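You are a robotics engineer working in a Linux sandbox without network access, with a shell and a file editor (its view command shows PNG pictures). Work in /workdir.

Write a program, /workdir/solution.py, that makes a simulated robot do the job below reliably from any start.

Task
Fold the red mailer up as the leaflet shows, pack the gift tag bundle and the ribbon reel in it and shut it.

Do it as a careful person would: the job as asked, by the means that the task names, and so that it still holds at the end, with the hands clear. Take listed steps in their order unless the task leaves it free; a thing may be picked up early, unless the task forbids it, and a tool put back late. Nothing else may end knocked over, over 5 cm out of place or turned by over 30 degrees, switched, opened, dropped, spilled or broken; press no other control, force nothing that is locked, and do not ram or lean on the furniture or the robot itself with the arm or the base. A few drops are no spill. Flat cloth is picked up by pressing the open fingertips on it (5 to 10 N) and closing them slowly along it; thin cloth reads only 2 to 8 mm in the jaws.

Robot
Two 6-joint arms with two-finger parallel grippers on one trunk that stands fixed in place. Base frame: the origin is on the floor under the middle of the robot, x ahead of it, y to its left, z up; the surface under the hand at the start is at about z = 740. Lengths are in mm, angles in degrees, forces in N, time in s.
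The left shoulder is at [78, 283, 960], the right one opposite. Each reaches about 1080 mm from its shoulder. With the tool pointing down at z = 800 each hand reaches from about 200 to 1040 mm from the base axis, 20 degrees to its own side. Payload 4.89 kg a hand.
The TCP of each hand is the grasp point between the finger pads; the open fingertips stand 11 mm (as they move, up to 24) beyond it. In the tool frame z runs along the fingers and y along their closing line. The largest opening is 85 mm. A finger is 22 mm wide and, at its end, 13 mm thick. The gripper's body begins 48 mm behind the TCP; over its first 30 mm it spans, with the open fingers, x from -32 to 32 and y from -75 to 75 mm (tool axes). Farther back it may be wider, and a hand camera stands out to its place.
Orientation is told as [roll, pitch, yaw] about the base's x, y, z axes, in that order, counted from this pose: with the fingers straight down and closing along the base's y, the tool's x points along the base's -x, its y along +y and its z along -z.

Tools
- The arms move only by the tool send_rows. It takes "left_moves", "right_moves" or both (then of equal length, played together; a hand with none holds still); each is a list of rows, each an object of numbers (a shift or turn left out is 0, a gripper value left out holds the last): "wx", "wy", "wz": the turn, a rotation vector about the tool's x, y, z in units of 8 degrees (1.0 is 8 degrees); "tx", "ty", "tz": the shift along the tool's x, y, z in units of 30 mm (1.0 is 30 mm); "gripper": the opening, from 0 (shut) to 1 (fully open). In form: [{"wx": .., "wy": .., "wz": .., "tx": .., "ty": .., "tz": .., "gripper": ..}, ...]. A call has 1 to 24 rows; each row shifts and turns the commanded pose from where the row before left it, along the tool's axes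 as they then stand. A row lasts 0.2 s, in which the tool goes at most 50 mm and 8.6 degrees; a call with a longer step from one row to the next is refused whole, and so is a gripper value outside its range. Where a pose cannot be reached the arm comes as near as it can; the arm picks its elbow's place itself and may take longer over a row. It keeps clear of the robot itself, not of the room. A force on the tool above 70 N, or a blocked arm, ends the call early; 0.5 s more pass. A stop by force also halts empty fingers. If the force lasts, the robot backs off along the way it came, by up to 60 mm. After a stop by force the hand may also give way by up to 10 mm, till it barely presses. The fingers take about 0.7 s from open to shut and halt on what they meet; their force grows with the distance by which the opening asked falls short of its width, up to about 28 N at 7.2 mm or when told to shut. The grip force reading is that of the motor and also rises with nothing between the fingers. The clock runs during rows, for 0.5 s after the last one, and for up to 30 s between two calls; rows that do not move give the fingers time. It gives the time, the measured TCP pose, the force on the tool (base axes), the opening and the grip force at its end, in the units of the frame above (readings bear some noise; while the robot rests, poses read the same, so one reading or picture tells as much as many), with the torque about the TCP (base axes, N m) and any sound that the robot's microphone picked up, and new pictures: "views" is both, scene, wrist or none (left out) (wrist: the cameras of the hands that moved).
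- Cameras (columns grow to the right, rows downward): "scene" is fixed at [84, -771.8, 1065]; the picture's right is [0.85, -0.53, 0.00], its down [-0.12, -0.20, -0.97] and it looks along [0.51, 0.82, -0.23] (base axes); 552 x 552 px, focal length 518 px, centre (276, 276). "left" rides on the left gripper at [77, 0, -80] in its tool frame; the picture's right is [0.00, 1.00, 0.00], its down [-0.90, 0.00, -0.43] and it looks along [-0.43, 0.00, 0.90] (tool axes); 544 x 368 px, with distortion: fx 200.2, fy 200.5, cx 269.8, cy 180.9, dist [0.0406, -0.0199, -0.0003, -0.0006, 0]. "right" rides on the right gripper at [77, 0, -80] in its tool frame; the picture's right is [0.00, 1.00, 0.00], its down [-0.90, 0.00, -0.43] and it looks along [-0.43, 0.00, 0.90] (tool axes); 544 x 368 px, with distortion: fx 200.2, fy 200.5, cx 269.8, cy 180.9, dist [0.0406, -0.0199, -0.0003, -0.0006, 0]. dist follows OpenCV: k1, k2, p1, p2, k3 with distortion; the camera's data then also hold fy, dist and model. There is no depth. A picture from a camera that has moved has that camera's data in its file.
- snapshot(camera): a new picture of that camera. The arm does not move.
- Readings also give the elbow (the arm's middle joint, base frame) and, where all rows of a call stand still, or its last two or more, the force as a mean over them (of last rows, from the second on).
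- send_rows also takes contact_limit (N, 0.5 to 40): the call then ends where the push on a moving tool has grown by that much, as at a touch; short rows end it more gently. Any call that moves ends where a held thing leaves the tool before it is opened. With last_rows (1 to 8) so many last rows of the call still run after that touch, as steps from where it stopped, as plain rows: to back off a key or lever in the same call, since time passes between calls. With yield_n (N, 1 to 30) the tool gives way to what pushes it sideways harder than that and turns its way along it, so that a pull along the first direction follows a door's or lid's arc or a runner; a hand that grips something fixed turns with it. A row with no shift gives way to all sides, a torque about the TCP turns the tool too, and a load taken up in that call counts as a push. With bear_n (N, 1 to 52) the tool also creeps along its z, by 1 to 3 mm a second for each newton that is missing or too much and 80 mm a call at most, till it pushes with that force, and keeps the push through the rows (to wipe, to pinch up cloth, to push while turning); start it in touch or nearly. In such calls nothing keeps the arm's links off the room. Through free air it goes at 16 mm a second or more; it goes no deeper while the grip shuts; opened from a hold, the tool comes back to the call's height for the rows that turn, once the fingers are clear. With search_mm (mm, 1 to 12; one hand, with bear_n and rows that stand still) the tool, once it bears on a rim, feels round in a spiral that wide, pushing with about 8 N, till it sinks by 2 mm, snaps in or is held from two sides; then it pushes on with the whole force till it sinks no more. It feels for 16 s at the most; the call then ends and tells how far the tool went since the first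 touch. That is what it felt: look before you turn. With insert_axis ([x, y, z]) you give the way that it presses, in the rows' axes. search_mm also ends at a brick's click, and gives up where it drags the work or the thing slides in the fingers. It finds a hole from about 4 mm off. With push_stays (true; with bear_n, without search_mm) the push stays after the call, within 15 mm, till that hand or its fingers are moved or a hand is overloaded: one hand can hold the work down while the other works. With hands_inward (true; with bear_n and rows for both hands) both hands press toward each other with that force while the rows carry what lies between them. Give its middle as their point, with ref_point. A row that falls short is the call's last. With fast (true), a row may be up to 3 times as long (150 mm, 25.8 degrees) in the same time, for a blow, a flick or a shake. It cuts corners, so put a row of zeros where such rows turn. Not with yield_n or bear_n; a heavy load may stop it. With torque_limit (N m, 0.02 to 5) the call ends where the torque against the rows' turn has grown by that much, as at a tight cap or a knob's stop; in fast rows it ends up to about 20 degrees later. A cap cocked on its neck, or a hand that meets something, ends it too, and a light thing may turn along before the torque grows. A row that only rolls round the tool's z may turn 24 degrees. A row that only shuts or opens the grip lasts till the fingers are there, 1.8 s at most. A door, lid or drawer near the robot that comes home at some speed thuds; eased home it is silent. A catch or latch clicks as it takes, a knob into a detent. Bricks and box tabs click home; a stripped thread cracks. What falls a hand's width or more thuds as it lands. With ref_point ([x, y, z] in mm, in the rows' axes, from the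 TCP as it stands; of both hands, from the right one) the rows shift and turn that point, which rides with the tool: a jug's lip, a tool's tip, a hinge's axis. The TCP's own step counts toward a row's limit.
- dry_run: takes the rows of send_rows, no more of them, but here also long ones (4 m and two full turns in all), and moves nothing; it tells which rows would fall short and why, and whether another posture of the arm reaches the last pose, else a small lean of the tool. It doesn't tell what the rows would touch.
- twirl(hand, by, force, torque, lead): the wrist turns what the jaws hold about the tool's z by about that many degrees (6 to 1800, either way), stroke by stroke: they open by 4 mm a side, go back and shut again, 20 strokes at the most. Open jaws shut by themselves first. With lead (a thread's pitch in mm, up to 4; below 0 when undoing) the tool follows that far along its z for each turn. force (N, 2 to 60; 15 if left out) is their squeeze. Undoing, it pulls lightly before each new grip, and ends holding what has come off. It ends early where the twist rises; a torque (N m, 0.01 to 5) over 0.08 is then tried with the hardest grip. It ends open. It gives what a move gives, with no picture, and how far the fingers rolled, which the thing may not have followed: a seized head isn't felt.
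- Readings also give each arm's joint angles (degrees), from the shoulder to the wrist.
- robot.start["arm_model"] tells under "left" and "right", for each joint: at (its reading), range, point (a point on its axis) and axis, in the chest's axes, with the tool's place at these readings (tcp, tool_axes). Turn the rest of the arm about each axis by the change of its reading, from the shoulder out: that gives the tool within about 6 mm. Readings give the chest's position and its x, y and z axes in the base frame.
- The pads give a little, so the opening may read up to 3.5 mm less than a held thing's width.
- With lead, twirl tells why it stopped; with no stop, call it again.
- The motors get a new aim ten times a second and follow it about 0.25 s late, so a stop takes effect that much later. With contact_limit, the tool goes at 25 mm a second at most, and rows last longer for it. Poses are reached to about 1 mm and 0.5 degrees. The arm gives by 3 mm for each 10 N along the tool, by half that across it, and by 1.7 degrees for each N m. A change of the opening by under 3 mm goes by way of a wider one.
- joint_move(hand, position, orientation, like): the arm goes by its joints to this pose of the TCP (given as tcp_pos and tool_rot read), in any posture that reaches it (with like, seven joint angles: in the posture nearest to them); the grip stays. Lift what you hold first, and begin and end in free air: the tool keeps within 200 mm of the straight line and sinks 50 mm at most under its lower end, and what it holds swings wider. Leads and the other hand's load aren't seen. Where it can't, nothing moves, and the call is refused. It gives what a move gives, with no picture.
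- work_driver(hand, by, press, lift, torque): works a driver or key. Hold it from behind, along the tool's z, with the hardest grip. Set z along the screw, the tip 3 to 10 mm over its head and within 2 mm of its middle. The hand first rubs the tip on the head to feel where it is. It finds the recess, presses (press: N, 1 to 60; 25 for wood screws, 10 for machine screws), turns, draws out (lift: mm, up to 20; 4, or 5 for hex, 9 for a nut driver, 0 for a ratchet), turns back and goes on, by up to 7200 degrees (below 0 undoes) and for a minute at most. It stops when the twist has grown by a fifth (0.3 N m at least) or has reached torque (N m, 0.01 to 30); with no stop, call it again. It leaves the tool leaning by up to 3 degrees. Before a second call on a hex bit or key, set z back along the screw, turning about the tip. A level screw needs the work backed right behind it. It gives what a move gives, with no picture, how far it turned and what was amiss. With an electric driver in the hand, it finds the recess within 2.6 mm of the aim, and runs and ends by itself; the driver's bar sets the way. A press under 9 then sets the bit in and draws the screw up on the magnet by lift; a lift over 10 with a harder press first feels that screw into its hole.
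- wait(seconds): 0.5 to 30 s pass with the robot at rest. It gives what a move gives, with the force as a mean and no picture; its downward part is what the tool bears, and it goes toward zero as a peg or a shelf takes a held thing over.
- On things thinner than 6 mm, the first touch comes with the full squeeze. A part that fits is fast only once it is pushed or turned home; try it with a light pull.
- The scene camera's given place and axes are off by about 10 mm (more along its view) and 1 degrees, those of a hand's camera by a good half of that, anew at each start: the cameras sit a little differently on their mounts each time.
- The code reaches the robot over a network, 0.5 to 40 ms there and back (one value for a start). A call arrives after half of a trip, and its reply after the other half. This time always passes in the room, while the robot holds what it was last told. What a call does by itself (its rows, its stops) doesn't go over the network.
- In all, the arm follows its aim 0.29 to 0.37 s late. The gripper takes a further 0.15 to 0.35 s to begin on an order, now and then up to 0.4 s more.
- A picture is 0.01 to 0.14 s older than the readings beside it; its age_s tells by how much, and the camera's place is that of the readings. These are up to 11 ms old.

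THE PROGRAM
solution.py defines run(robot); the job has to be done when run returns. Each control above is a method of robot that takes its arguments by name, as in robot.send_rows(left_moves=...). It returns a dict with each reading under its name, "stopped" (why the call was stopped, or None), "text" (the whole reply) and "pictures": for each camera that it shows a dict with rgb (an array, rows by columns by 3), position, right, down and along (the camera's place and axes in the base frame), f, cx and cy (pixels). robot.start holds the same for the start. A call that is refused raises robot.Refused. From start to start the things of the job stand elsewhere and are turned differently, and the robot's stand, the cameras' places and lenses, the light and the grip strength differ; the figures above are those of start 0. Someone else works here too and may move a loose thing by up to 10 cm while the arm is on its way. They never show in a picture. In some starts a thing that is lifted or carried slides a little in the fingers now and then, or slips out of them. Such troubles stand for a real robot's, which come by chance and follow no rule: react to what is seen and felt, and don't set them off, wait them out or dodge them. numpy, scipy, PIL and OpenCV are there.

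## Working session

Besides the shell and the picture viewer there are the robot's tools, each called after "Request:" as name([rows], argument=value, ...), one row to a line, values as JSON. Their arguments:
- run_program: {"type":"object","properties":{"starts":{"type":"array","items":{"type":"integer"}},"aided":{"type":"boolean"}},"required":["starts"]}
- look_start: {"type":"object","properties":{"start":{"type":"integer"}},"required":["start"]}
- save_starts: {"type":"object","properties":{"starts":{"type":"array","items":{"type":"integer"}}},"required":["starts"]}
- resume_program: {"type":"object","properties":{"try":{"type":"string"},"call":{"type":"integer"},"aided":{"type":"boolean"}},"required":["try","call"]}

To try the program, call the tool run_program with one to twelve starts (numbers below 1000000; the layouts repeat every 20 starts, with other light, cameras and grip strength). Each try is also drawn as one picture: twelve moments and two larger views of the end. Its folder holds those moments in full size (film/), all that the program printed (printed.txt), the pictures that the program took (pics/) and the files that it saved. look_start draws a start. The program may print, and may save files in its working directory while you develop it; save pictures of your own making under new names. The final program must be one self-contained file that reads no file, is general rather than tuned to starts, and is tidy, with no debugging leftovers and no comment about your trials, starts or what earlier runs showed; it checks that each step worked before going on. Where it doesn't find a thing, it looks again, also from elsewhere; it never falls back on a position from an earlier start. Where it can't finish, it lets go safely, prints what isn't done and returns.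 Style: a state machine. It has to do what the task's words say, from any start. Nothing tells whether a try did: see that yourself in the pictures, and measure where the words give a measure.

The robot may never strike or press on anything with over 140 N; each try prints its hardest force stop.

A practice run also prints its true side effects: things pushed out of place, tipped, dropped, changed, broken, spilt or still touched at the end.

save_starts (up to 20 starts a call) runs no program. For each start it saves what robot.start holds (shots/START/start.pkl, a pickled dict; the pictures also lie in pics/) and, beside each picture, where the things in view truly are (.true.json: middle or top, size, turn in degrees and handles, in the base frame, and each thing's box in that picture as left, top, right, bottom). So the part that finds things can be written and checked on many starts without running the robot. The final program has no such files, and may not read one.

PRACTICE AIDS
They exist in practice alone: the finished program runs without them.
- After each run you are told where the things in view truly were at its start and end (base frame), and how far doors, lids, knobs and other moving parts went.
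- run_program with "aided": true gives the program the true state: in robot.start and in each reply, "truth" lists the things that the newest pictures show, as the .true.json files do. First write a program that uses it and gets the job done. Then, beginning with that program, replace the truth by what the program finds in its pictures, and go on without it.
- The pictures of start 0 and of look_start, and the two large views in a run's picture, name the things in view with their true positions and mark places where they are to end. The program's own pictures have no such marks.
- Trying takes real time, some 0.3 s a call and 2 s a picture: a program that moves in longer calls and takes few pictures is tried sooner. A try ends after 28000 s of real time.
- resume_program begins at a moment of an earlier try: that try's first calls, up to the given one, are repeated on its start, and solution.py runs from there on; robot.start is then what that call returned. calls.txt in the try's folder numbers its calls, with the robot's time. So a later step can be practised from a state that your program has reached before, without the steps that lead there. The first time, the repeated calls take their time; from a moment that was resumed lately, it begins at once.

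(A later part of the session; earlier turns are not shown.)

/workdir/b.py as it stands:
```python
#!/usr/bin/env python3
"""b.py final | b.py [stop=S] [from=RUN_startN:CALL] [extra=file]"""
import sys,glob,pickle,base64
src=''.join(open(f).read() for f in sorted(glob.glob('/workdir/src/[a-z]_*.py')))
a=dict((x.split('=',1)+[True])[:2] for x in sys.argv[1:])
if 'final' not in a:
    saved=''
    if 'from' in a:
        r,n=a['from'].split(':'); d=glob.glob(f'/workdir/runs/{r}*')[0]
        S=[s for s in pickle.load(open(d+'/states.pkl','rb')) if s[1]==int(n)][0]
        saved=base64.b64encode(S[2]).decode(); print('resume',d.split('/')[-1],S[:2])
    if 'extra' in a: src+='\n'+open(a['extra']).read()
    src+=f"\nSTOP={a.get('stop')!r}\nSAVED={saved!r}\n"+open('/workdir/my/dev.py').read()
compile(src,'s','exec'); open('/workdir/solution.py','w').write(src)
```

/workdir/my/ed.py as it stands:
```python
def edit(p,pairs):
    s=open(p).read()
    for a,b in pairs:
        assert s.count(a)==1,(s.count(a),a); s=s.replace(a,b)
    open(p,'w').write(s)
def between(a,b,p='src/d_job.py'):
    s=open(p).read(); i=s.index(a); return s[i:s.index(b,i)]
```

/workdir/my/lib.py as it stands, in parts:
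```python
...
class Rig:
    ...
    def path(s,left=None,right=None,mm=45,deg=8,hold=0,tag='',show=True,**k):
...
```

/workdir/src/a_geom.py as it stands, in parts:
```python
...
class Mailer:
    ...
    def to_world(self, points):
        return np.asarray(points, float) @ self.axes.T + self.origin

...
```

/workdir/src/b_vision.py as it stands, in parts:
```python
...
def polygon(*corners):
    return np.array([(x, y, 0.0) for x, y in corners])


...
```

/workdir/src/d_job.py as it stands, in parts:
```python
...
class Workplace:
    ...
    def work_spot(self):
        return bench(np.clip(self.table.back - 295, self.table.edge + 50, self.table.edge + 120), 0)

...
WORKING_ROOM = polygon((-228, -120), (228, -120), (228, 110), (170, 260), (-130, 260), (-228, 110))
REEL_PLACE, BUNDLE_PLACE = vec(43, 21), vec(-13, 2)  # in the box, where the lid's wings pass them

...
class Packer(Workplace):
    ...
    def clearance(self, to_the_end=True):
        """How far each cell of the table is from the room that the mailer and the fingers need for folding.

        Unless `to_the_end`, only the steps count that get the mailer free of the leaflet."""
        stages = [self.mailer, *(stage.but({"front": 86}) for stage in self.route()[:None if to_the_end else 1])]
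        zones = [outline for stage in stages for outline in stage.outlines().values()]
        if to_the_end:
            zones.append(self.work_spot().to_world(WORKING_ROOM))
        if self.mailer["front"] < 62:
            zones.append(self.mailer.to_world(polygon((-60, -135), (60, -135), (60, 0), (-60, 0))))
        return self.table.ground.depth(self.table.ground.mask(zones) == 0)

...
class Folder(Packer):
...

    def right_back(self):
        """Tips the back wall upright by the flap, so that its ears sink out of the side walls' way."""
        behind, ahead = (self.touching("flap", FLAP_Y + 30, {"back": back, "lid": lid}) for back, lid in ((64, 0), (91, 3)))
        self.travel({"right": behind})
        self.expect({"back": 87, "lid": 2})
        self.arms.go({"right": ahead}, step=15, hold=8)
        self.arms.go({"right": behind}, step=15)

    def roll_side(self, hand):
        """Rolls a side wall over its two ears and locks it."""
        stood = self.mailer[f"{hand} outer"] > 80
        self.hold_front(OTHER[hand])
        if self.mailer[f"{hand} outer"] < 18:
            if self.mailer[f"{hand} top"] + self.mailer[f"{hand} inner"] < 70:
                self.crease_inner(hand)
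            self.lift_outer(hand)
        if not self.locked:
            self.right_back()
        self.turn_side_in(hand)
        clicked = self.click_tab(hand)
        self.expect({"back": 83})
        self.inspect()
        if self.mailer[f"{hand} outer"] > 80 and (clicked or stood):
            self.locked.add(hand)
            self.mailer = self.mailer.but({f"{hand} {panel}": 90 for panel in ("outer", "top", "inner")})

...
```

View /workdir/runs/059_start95/film.png

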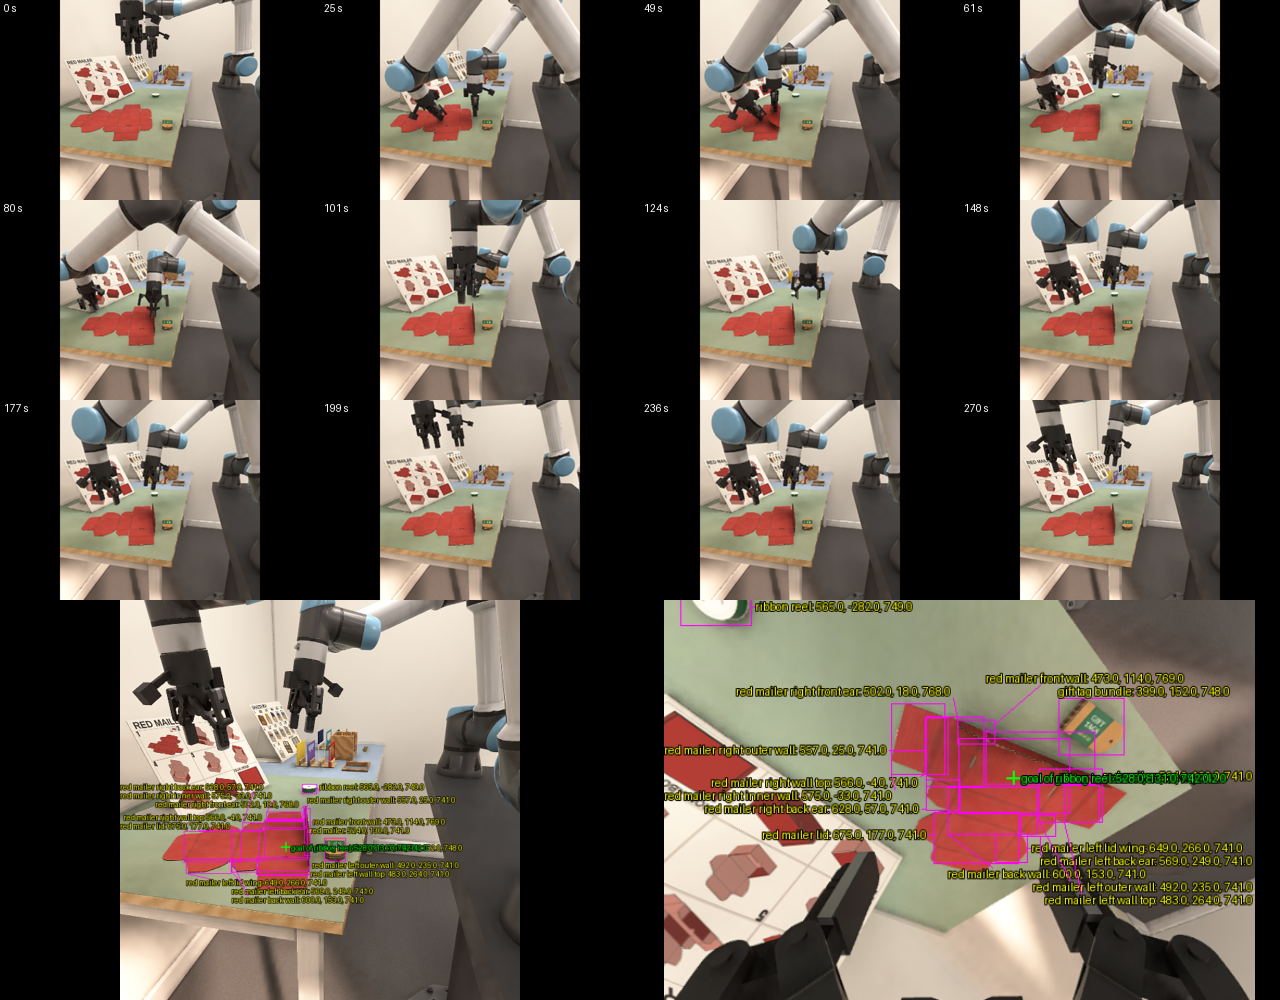

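```bash
cd /workdir; python3 - <<'E'
import sys; sys.path.insert(0,'my')
from ed import *
edit('src/d_job.py',[(between('    def right_back(self):','    def roll_side('),''),
('''        if not self.locked:
            self.right_back()
''',''),
('''        if to_the_end:
            zones.append(self.work_spot().to_world(WORKING_ROOM))
''','''        zones.append(self.work_spot().to_world(WORKING_ROOM) if to_the_end else stages[-1].to_world(BY_THE_FRONT_WALL))
'''),
('''REEL_PLACE, BUNDLE_PLACE =''','''BY_THE_FRONT_WALL = polygon((-175, -115), (175, -115), (175, 0), (-175, 0))  # too near it for the open hand
REEL_PLACE, BUNDLE_PLACE ='''),
])
E
./b.py && for n in 15 5 0; do timeout 200 python3 my/t9.py $n 2>&1 | tail -3; done; grep -n "ITEMS = " -A6 src/b_vision.py; for s in 85 80; do ./S 059_start$s | cut -c1-200; ./L 059_start$s 12 90| grep -E "free_mailer" | cut -c1-150; done
```

```text
15 (592, 114, -73)  reel>[552, -284] bundle>[648, 340] | packr/push_reel:ARMS=20link/box
5 (514, -97, -88)  bundle>[452, 296] | packr/push_reel:ARMS=20link/box
0 (680, 227, -99)  bundle>[492, 400] | packr/push_reel:ARMS=20link/box
157:ITEMS = {
158-    "reel": Item("ribbon reel", 52, 52, 18, 0, 12, 0.6,
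159-                 {is_white: [polygon(*((26 * cos(a), 26 * sin(a)) for a in range(0, 360, 15)))]}),
160-    "bundle": Item("gift tag bundle", 44, 80, 16, -18, 0, 0.4,
161-                   {is_band: [polygon((-22, -26), (22, -26), (22, 10), (-22, 10))],
162-                    is_kraft: [polygon((-22, -40), (22, -40), (22, -26), (-22, -26)),
163-                               polygon((-22, 10), (22, 10), (22, 30), (12, 40), (-12, 40), (-22, 30))]}),
--- runs/059_start85
survey@0 fold_front@12 free_mailer@29 clear_away reel@50 clear_away bundle@64 place@78 raise_wing@90 fold_back@105 fold_ears_r@129 fold_ears_l@148 roll_side_r@167 !! roll_side right: the arm was stopp

== free_mailer at call 29
#30 60s travel<free_mailer R(-3,207,10.4)o0 flap=2 M[532, -102, 742, -85, 0] LEAF[855, -110, 873, -76, 0]
#36 68s free_mailer L(-10,-52,9.1)o2 F(-0.3,4.5,0.1) M[527, -106, 742, -83, 1] LEAF[851, -110, 873, -76, 0]
#37 70s free_mailer L(-11,-52,8.7)o2 F(-0.4,6.9,0.1) M[515, -108, 742, -83, 0] LEAF[849, -110, 873, -76, 0]
#38 71s free_mailer L(-10,-51,8.5)o2 F(-0.3,7.5,0.9) M[503, -109, 741, -83, 0]
#39 73s free_mailer L(-11,-51,7.6)o2 M[488, -112, 741, -83, 0] LEAF[858, -107, 873, -77, 0]
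#40 75s free_mailer L(-11,-52,7.6)o2 F(-0.2,1.0,2.8) M[476, -114, 741, -83, 0]
#41 76s free_mailer L(-11,-52,7.5)o2 M[464, -116, 741, -83, 0]
#42 77s free_mailer L(-11,-52,7.5)o2
#44 80s let_go<free_mailer L(-28,-55,54.5)o35
--- runs/059_start80
survey@0 fold_front@12 free_mailer@29 fold_front@54 free_mailer@65 fold_front@89 free_mailer@100 fold_front@123 free_mailer@134 fold_front@158 free_mailer@169 clear_away bundle@188 place@202 raise_win

== free_mailer at call 29
#30 67s travel<free_mailer L(5,224,10.5)o0 LEAF[994, 44, 873, -97, 0]
#36 75s free_mailer R(12,-52,8.7)o2 F(0.0,10.6,-0.1) M[676, 228, 743, -99, 0]
#37 77s free_mailer R(13,-52,9.7)o2 F(-1.1,25.9,0.3) front=83 M[671, 228, 744, -99, 0]
#38 79s free_mailer R(12,-54,10.5)o5 F(-2.0,36.9,-0.5) front=77 M[668, 228, 744, -99, 0]
#39 80s free_mailer R(13,-56,11.2)o8 F(-2.7,41.8,-0.7) front=73
#40 81s free_mailer R(12,-58,11.3)o12 F(-3.1,42.7,-0.7) front=69 M[666, 228, 746, -99, 1]
#41 85s free_mailer R(13,-61,11.5)o17 F(-2.7,42.4,-0.6) front=64
#42 89s free_mailer R(12,-63,11.3)o21 F(-2.8,43.1,-0.7) front=60 M[664, 228, 746, -99, 1]
#43 93s free_mailer R(13,-65,11.9)o22 F(-2.8,41.7,-0.6) front=57
#44 94s free_mailer R(13,-73,13.1)o25 F(-2.0,36.6,1.4) front=50 M[665, 229, 742, -99, 1]
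#45 96s free_mailer R(14,-79,14.0)o27 F(-1.2,28.5,6.5) front=40
#46 97s free_mailer R(13,-79,14.8)o26 F(-0.5,23.4,8.1)
#48 99s let_go<free_mailer R(35,-101,55.8)o35 front=38
== free_mailer at call 65
#66 150s travel<free_mailer L(1,229,10.1)o0 flap=-2 LEAF[990, 43, 873, -98, 0]
#72 158s free_mailer R(13,-52,10.3)o2 F(-0.3,14.2,0.2) M[672, 232, 743, -100, 0]
#73 160s free_mailer R(13,-53,11.1)o3 F(-1.5,29.6,-0.3) front=81 M[667, 232, 744, -100, 0]
#74 162s free_mailer R(13,-55,11.7)o6 F(-2.6,37.4,0.1) front=76 M[664, 232, 745, -100, 0]
#75 163s free_mailer R(12,-57,12.6)o9 F(-3.3,41.7,-0.5) front=72
#76 164s free_mailer R(13,-59,12.6)o13 F(-3.2,42.2,-0.6) front=68 M[662, 232, 746, -100, 1]
#77 168s free_mailer R(13,-62,13.0)o17 F(-2.8,41.5,-0.8) front=63
#78 169s free_mailer R(13,-64,13.0)o22 F(-3.8,43.2,-0.9) front=58
#79 173s free_mailer R(13,-66,12.3)o24 F(-2.6,41.7,-0.7) front=55 M[660, 233, 746, -100, 0]
#80 175s free_mailer R(14,-74,13.8)o25 F(-0.9,32.2,2.5) front=48 back=-0 M[661, 233, 742, -100, 1]
#81 176s free_mailer R(13,-74,14.5)o24 F(-1.0,23.7,7.1)
#83 179s let_go<free_mailer R(32,-97,55.9)o36 front=67 LEAF[986, 43, 873, -98, 0]
```

```bash
cd /workdir; ./L 059_start80 0 188| grep -E "free_mailer|^==|table|raise_panel<fold|fold_front R" | grep -v pry | cut -c1-170 | sed -n '1,12p;38,200p'; for r in 057 058; do for s in 60 80 40; do ls -d runs/${r}_start$s 2>/dev/null && ./S ${r}_start$s | cut -c1-150; done; done; sed -n '/^class Table/,$p' src/b_vision.py
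```

```text
== survey at call 0
   table 442.0 [[869.0, -152.0], [927.0, 256.0]] err(0.3,0.0,0.1)  {'left': array([-0. , -3.8, -5.8, -0.1, -0.1, -0.3]), 'right': array([-4.3,  0.3,  2.4,  0.9, -0. , -0.
== fold_front at call 12
#14 23s press<fold_front R(29,35,6.5)o0 F(4.4,-5.5,20.4)
#23 40s raise_panel<fold_front L(-19,-33,24.0)o0 F(-1.1,-6.3,3.3) LFE=-8 front=143 RFE=-8
== free_mailer at call 29
#30 67s travel<free_mailer L(5,224,10.5)o0 LEAF[994, 44, 873, -97, 0]
#36 75s free_mailer R(12,-52,8.7)o2 F(0.0,10.6,-0.1) M[676, 228, 743, -99, 0]
#37 77s free_mailer R(13,-52,9.7)o2 F(-1.1,25.9,0.3) front=83 M[671, 228, 744, -99, 0]
#38 79s free_mailer R(12,-54,10.5)o5 F(-2.0,36.9,-0.5) front=77 M[668, 228, 744, -99, 0]
#39 80s free_mailer R(13,-56,11.2)o8 F(-2.7,41.8,-0.7) front=73
#40 81s free_mailer R(12,-58,11.3)o12 F(-3.1,42.7,-0.7) front=69 M[666, 228, 746, -99, 1]
== fold_front at call 89
#91 196s press<fold_front R(29,35,6.2)o0 F(4.3,-5.7,21.0) back=1
#94 202s raise_panel<fold_front L(-18,-32,24.9)o0 F(-1.2,-5.8,1.8) LFE=-7 front=142 RFE=-7 M[673, 233, 741, -101, 0]
== free_mailer at call 100
#101 230s travel<free_mailer L(-0,229,10.0)o0 LEAF[988, 42, 873, -98, 0]
#107 238s free_mailer R(13,-52,9.9)o2 F(-0.7,11.3,-0.1) M[667, 234, 742, -100, 0]
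#108 240s free_mailer R(13,-53,11.8)o2 F(-1.7,27.5,0.1) front=82 M[662, 234, 744, -100, 0]
#109 242s free_mailer R(12,-55,12.3)o6 F(-2.1,36.4,-0.3) front=77 M[659, 234, 745, -100, 0]
#110 243s free_mailer R(13,-58,13.2)o10 F(-2.9,39.9,-0.5) front=72
#111 245s free_mailer R(13,-61,12.8)o16 F(-2.7,41.5,-0.8) front=65 M[657, 234, 746, -100, 1]
#112 246s free_mailer R(12,-63,12.8)o20 F(-2.2,42.2,-0.7) front=60
#113 250s free_mailer R(13,-65,13.2)o23 F(-2.7,41.8,-0.8) front=56
#114 251s free_mailer R(14,-74,14.0)o25 F(-1.7,33.5,2.9) front=48 back=-0 M[657, 235, 742, -101, 1]
#115 252s free_mailer R(14,-73,15.0)o23 F(-0.9,22.2,6.7) front=50
#117 255s let_go<free_mailer R(34,-95,55.5)o36 front=68 LEAF[982, 42, 873, -98, 0]
   table 442.0 [[856.0, -152.0], [921.0, 256.0]] err(0.6,-0.2,0.0)  {'left': array([-0. , -3.8, -5.8, -0.1, -0.1, -0.3]), 'right': array([-4.3,  0.3,  2.4,  0.9, -0. , -0
== fold_front at call 123
#125 273s press<fold_front R(30,36,6.5)o0 F(4.0,-5.0,20.1) back=2 M[667, 235, 741, -101, 0]
#128 279s raise_panel<fold_front L(-20,-33,23.6)o0 F(1.1,-6.5,3.0) LFE=-8 front=143 RFE=-8
== free_mailer at call 134
#135 306s travel<free_mailer L(4,233,11.1)o0 LEAF[984, 41, 873, -98, 0]
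#141 315s free_mailer R(15,-52,8.3)o2 F(-0.3,11.5,0.2) M[662, 236, 742, -101, 0]
#142 316s free_mailer R(15,-52,10.4)o2 F(-1.8,27.4,-0.0) front=83 M[657, 236, 744, -101, 0]
#143 318s free_mailer R(15,-54,11.3)o5 F(-2.3,36.5,0.0) front=78 M[654, 237, 745, -101, 0]
#144 320s free_mailer R(15,-56,11.7)o8 F(-3.4,41.1,-0.2) front=74 M[652, 236, 746, -101, 0]
#145 321s free_mailer R(15,-59,11.9)o12 F(-3.0,43.0,-0.2) front=69
#146 325s free_mailer R(15,-61,11.8)o16 F(-2.8,42.3,-0.6) front=65
#147 328s free_mailer R(15,-63,11.4)o20 F(-2.7,42.6,-0.3) front=62 back=0 M[650, 237, 746, -101, 0]
#148 332s free_mailer R(15,-64,11.9)o23 F(-2.6,43.0,-0.4) front=58
#149 336s free_mailer R(15,-67,11.9)o25 F(-2.7,42.2,0.1) front=55 flap=-4 M[648, 237, 746, -101, 0]
#150 337s free_mailer R(15,-64,10.6)o19 F(-0.8,36.1,1.4) front=63 M[649, 238, 744, -101, 1]
#152 340s let_go<free_mailer R(39,-93,53.9)o36 front=43 M[662, 240, 744, -102, 3] LEAF[978, 41, 873, -99, 0]
   table 442.0 [[849.0, -152.0], [920.0, 256.0]] err(-0.2,0.4,-0.1)  {'left': array([-0. , -3.8, -5.8, -0.1, -0.1, -0.3]), 'right': array([-4.3,  0.3,  2.4,  0.9, -0. , -
== fold_front at call 158
#160 356s press<fold_front R(27,38,6.4)o0 F(4.9,-5.1,20.4) back=2 M[662, 240, 741, -102, 0]
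#163 362s raise_panel<fold_front L(-18,-31,25.1)o0 F(0.1,-6.1,1.5) LFE=-8 front=143 RFE=-8
== free_mailer at call 169
#170 388s travel<free_mailer L(0,238,12.6)o0 flap=-6 LEAF[980, 41, 873, -100, 0]
#176 397s free_mailer R(12,-51,9.6)o2 F(-0.5,12.3,0.1) back=0 M[656, 241, 744, -102, 1]
#177 398s free_mailer R(12,-52,10.6)o2 F(-1.6,27.3,0.1) front=84 M[652, 241, 745, -102, 1]
#178 400s free_mailer R(11,-51,8.0)o2 front=86 flap=0 M[630, 246, 741, -102, 0]
#179 402s free_mailer R(12,-52,8.2)o2 M[619, 248, 741, -102, 0]
#180 403s free_mailer R(12,-52,8.2)o2
#182 405s let_go<free_mailer R(30,-55,55.7)o35
   table 442.0 [[838.0, -148.0], [919.0, 252.0]] err(1.0,-0.5,-0.4)  {'left': array([-0. , -3.8, -5.8, -0.1, -0.1, -0.3]), 'right': array([-4.3,  0.3,  2.4,  0.9, -0. , -
== clear_away bundle at call 188
runs/058_start80
--- runs/058_start80
survey@0 clear_away bundle@12 fold_front@25 free_mailer@43 place@82 raise_wing@96 fold_back@111 fold_ears_r@135 fold_ears_l@154 roll_side_r@173 roll_s

class Table:
    """The green mat: how much room each place on it has, its front edge, and the foot of the leaflet."""

    def __init__(self, views, things):
        self.ground = ground = Ground(*WHOLE_TABLE, 4, TABLE_Z)
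        x, y, _ = np.moveaxis(ground.points, -1, 0)
        mat = ground.depth((ground.votes(views, is_mat) > 0).any(0)) > 6
        middle = np.flatnonzero(mat.any(0) & (np.abs(y[0]) < 350))
        if not len(middle):
            raise Trouble("the mat was not found")
        self.edge = float(np.percentile(x[mat.argmax(0)[middle], 0], 25)) - 6
        loose = (ground.depth(ground.mask(things) == 0) < 25) & (x > self.edge)
        self.room = ground.depth(mat | loose)
        white = (ground.evidence(views, is_white) > 0) & ~mat
        self.foot = front_line(ground, white & (x > self.edge + 200) & (x < self.edge + 600) & (np.abs(y) < 440))
        self.back = self.edge + 500 if self.foot is None else self.foot[:, 0].min()

    def snag(self, mailer):
        """A frame on the leaflet's foot where that stands on the mailer or touches it, or None."""
        if self.foot is None:
            return None
        line = np.linspace(*self.foot, 100)
        gaps = self.ground.depth(self.ground.mask(mailer.outlines().values()) == 0)
        near = gaps[tuple(np.round((line[:, :2] - self.ground.corner) / self.ground.cell).astype(int).T)] < 7
        x, y, _ = self.foot[0] - self.foot[1]
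        return Mailer(*line[near].mean(0)[:2], TABLE_Z, np.degrees(np.arctan2(y, x))) if near.any() else None


def edge_table():
    """Points along the panels' outlines in the flat blank: panel name, point and outward normal of each."""
    names, points, normals = [], [], []
    for name, (_, _, _, outline) in PANELS.items():
        corners = np.array([(x, y, CARD / 2) for x, y in outline])
        sense = np.sign(cv2.contourArea(corners[:, :2].astype(np.float32), oriented=True))
        for a, b in zip(corners, np.roll(corners, -1, 0)):
            length = np.linalg.norm(b - a)
            count = int(length / 4)
            for along in (np.arange(count) + 0.5) / max(count, 1):
                point = a + (b - a) * along
                if not (abs(point[0]) > EDGE_X - 1 and abs(point[1]) < 12):
                    names.append(name)
                    points.append(point)
                    normals.append(sense * np.cross(b - a, (0, 0, 1)) / length)
    return np.array(names), np.array(points), np.array(normals)


EDGE_PANELS, EDGE_POINTS, EDGE_NORMALS = edge_table()
EDGES_OF = {name: np.flatnonzero(EDGE_PANELS == name) for name in PANELS}


def edges(mailer):
    """The outline points in the base frame, with their outward normals and their panels' normals."""
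    points, outward, faces = np.empty((3, *EDGE_POINTS.shape))
    for name, (R, t) in mailer.frames().items():
        own = EDGES_OF[name]
        points[own], outward[own], faces[own] = EDGE_POINTS[own] @ R.T + t, EDGE_NORMALS[own] @ R.T, R[:, 2]
    return points, outward, faces


DENSE_OUTLINES = {name: np.concatenate([np.linspace(a, b, int(np.linalg.norm(b - a) / 40) + 1, endpoint=False)
                                        for a, b in zip(outline, np.roll(outline, -1, 0))])
                  for name, outline in Mailer(0, 0, 0, 0).outlines().items()}
OUTLINE_ENDS = np.cumsum([len(outline) for outline in DENSE_OUTLINES.values()])[:-1]


def silhouettes(views, mailer, shrink=1):
    """The mailer's mask in each view, `shrink` times smaller than the picture."""
    points = np.concatenate([DENSE_OUTLINES[name] @ R.T + t for name, (R, t) in mailer.frames().items()])
    for view in views:
        mask = np.zeros(view.rgb[::shrink, ::shrink].shape[:2], np.uint8)
        pixels = np.round(np.clip(view.project(points)[0], -2000, 2000) * 8 / shrink).astype(np.int32)
        for outline in np.split(pixels, OUTLINE_ENDS):
            cv2.fillPoly(mask, [outline], 1, shift=3)
        yield mask


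def covered(views, mailer):
    """For each pixel that the mailer would cover: 1 if it is red, -1 if it is mat, and less for other colours."""
    return np.concatenate([view.signs[mask > 0] for view, mask in zip(views, silhouettes(views, mailer, 2))])


def red_share(views, mailer):
    inside = covered(views, mailer)
    return (inside == 1).sum() / ((np.abs(inside) == 1).sum() + 100)


def stray_share(views, mailer):
    """How much of the red on and around the mailer lies outside its silhouette."""
    near = stray = 0
    for view, mask in zip(views, silhouettes(views, mailer, 2)):
        gaps = cv2.distanceTransform(1 - mask, cv2.DIST_L2, 3)[view.signs == 1]
        near, stray = near + (gaps < 20).sum(), stray + ((gaps > 2) & (gaps < 20)).sum()
    return stray / max(near, 1)


def search_mailer(views, mailer, creases=()):
    """Looks for a pose, and angles of `creases`, that explain the red in the pictures clearly better than `mailer`."""
    area = np.abs(covered(views, mailer)).sum()

    def best_of(first, others, margin=0.0):
        candidates = [first, *others]
        scores = [covered(views, candidate).sum() for candidate in candidates]
        return candidates[np.argmax(scores)] if max(scores) > scores[0] + margin * area else first

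    def refolded(best):
        for name in list(creases) * 2:
            best = best_of(best, [best.but({name: angle}) for angle in range(0, 97, 6)], 0.007)
        return best

    shifts = range(-100, 101, 50)
    moved = best_of(mailer, [mailer.but({"x": mailer["x"] + x, "y": mailer["y"] + y}) for x in shifts for y in shifts])
    for size in (24, 24, 24, 12, 12, 12, 6, 6, 6, 3, 3):
        for key, step in (("x", size), ("y", size), ("yaw", size / 2)):
            moved = best_of(moved, [moved.but({key: moved[key] + way * step}) for way in (-1, 1)])
    return best_of(refolded(mailer), [refolded(moved)], 0.06)


Match = namedtuple("Match", "index lift pixel normal")


def match_edges(view, mailer, reach):
    """Pairs points of the mailer's silhouette with the red border seen within `reach` pixels of each."""
    points, outward, faces = edges(mailer)
    lift = np.sign(((view.position - points) * faces).sum(1))[:, None] * CARD / 2
    points = points + lift * faces
    pixel, seen = view.project(points)
    tangent = view.project(points + np.cross(faces, outward))[0] - pixel
    normal = tangent[:, ::-1] * (1, -1) / (np.linalg.norm(tangent, axis=1)[:, None] + 1e-9)
    normal *= np.sign(((view.project(points + outward)[0] - pixel) * normal).sum(1))[:, None]
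    mask, = silhouettes([view], mailer)

    def covered(offset):
        return map_coordinates(mask, (pixel + offset * normal).T[::-1], order=0, mode="nearest") > 0

    index = np.flatnonzero(seen & covered(-3) & ~covered(2) & ~covered(4))
    steps = np.arange(-reach - 3, reach + 3.1, 0.5)
    rgb = view.colours(pixel[index, None] + steps[:, None] * normal[index, None])
    red, each = rgb[..., 0] - rgb[..., 1], np.arange(len(index))
    drop = (red[:, 4:-8] - red[:, 8:-4]) * (is_red(rgb[:, :-12]) & (redness(rgb[:, 12:]) < 0.1))
    at = (drop * (1 - 0.4 * np.abs(steps[6:-6]) / reach)).argmax(1) + 6
    inside, outside = red[each, at - 6], red[each, at + 6]
    share = sum(red[each, at + k] - outside for k in range(-5, 6)) / np.maximum(inside - outside, 1)
    found = pixel[index] + (steps[at] + (share - 5.5) / 2)[:, None] * normal[index]
    good = (drop[each, at - 6] > 15) & (rgb[each, at + 6, 1] > 1.25 * rgb[each, at - 6, 1] + 8)
    return Match(index[good], lift[index[good]], found[good], normal[index[good]])


def fit_mailer(views, mailer, spread, mounts=None, reaches=(14, 10, 7, 5, 4, 3, 3)):
    """Fits the values named in `spread` (name -> how far it may be off) to the pictures, and `mounts` if given.

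    Returns the fitted mailer and the number of edge points that agree with it."""
    keys, hands = list(spread), list(mounts or ())
    start = np.concatenate([[mailer[key] for key in keys], *(mounts[hand] for hand in hands)])
    prior = 1 / np.concatenate([list(spread.values()), [6, 6, 6, 0.7, 0.7, 0.7] * len(hands)])

    def apply(values):
        for hand, mount in zip(hands, values[len(keys):].reshape(-1, 6)):
            mounts[hand] = mount.copy()
        for view in views if hands else ():
            view.remount(mounts[view.hand])
        return mailer.but(dict(zip(keys, values)))

    def errors(values):
        points, _, faces = edges(apply(values))
        return np.concatenate([((view.project(points[m.index] + m.lift * faces[m.index])[0] - m.pixel) * m.normal).sum(1)
                               for view, m in zip(views, matches)])

    values = start.copy()
    for reach in reaches:
        matches = [match_edges(view, apply(values), reach) for view in views]
        error = errors(values)
        slope = np.stack([(errors(values + 0.01 * unit) - error) / 0.01 for unit in np.eye(len(values))], 1)
        step = np.zeros(len(values))
        for _ in range(8):
            weight = 1 / (1 + ((error + slope @ step) / (reach / 4)) ** 2)
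            step = -np.linalg.solve(slope.T @ (slope * weight[:, None]) + np.diag(prior ** 2),
                                    slope.T @ (error * weight) + prior ** 2 * (values - start))
        values = values + step
    agreeing = int((np.abs(errors(values)) < 1.2).sum())
    return apply(values), agreeing
```

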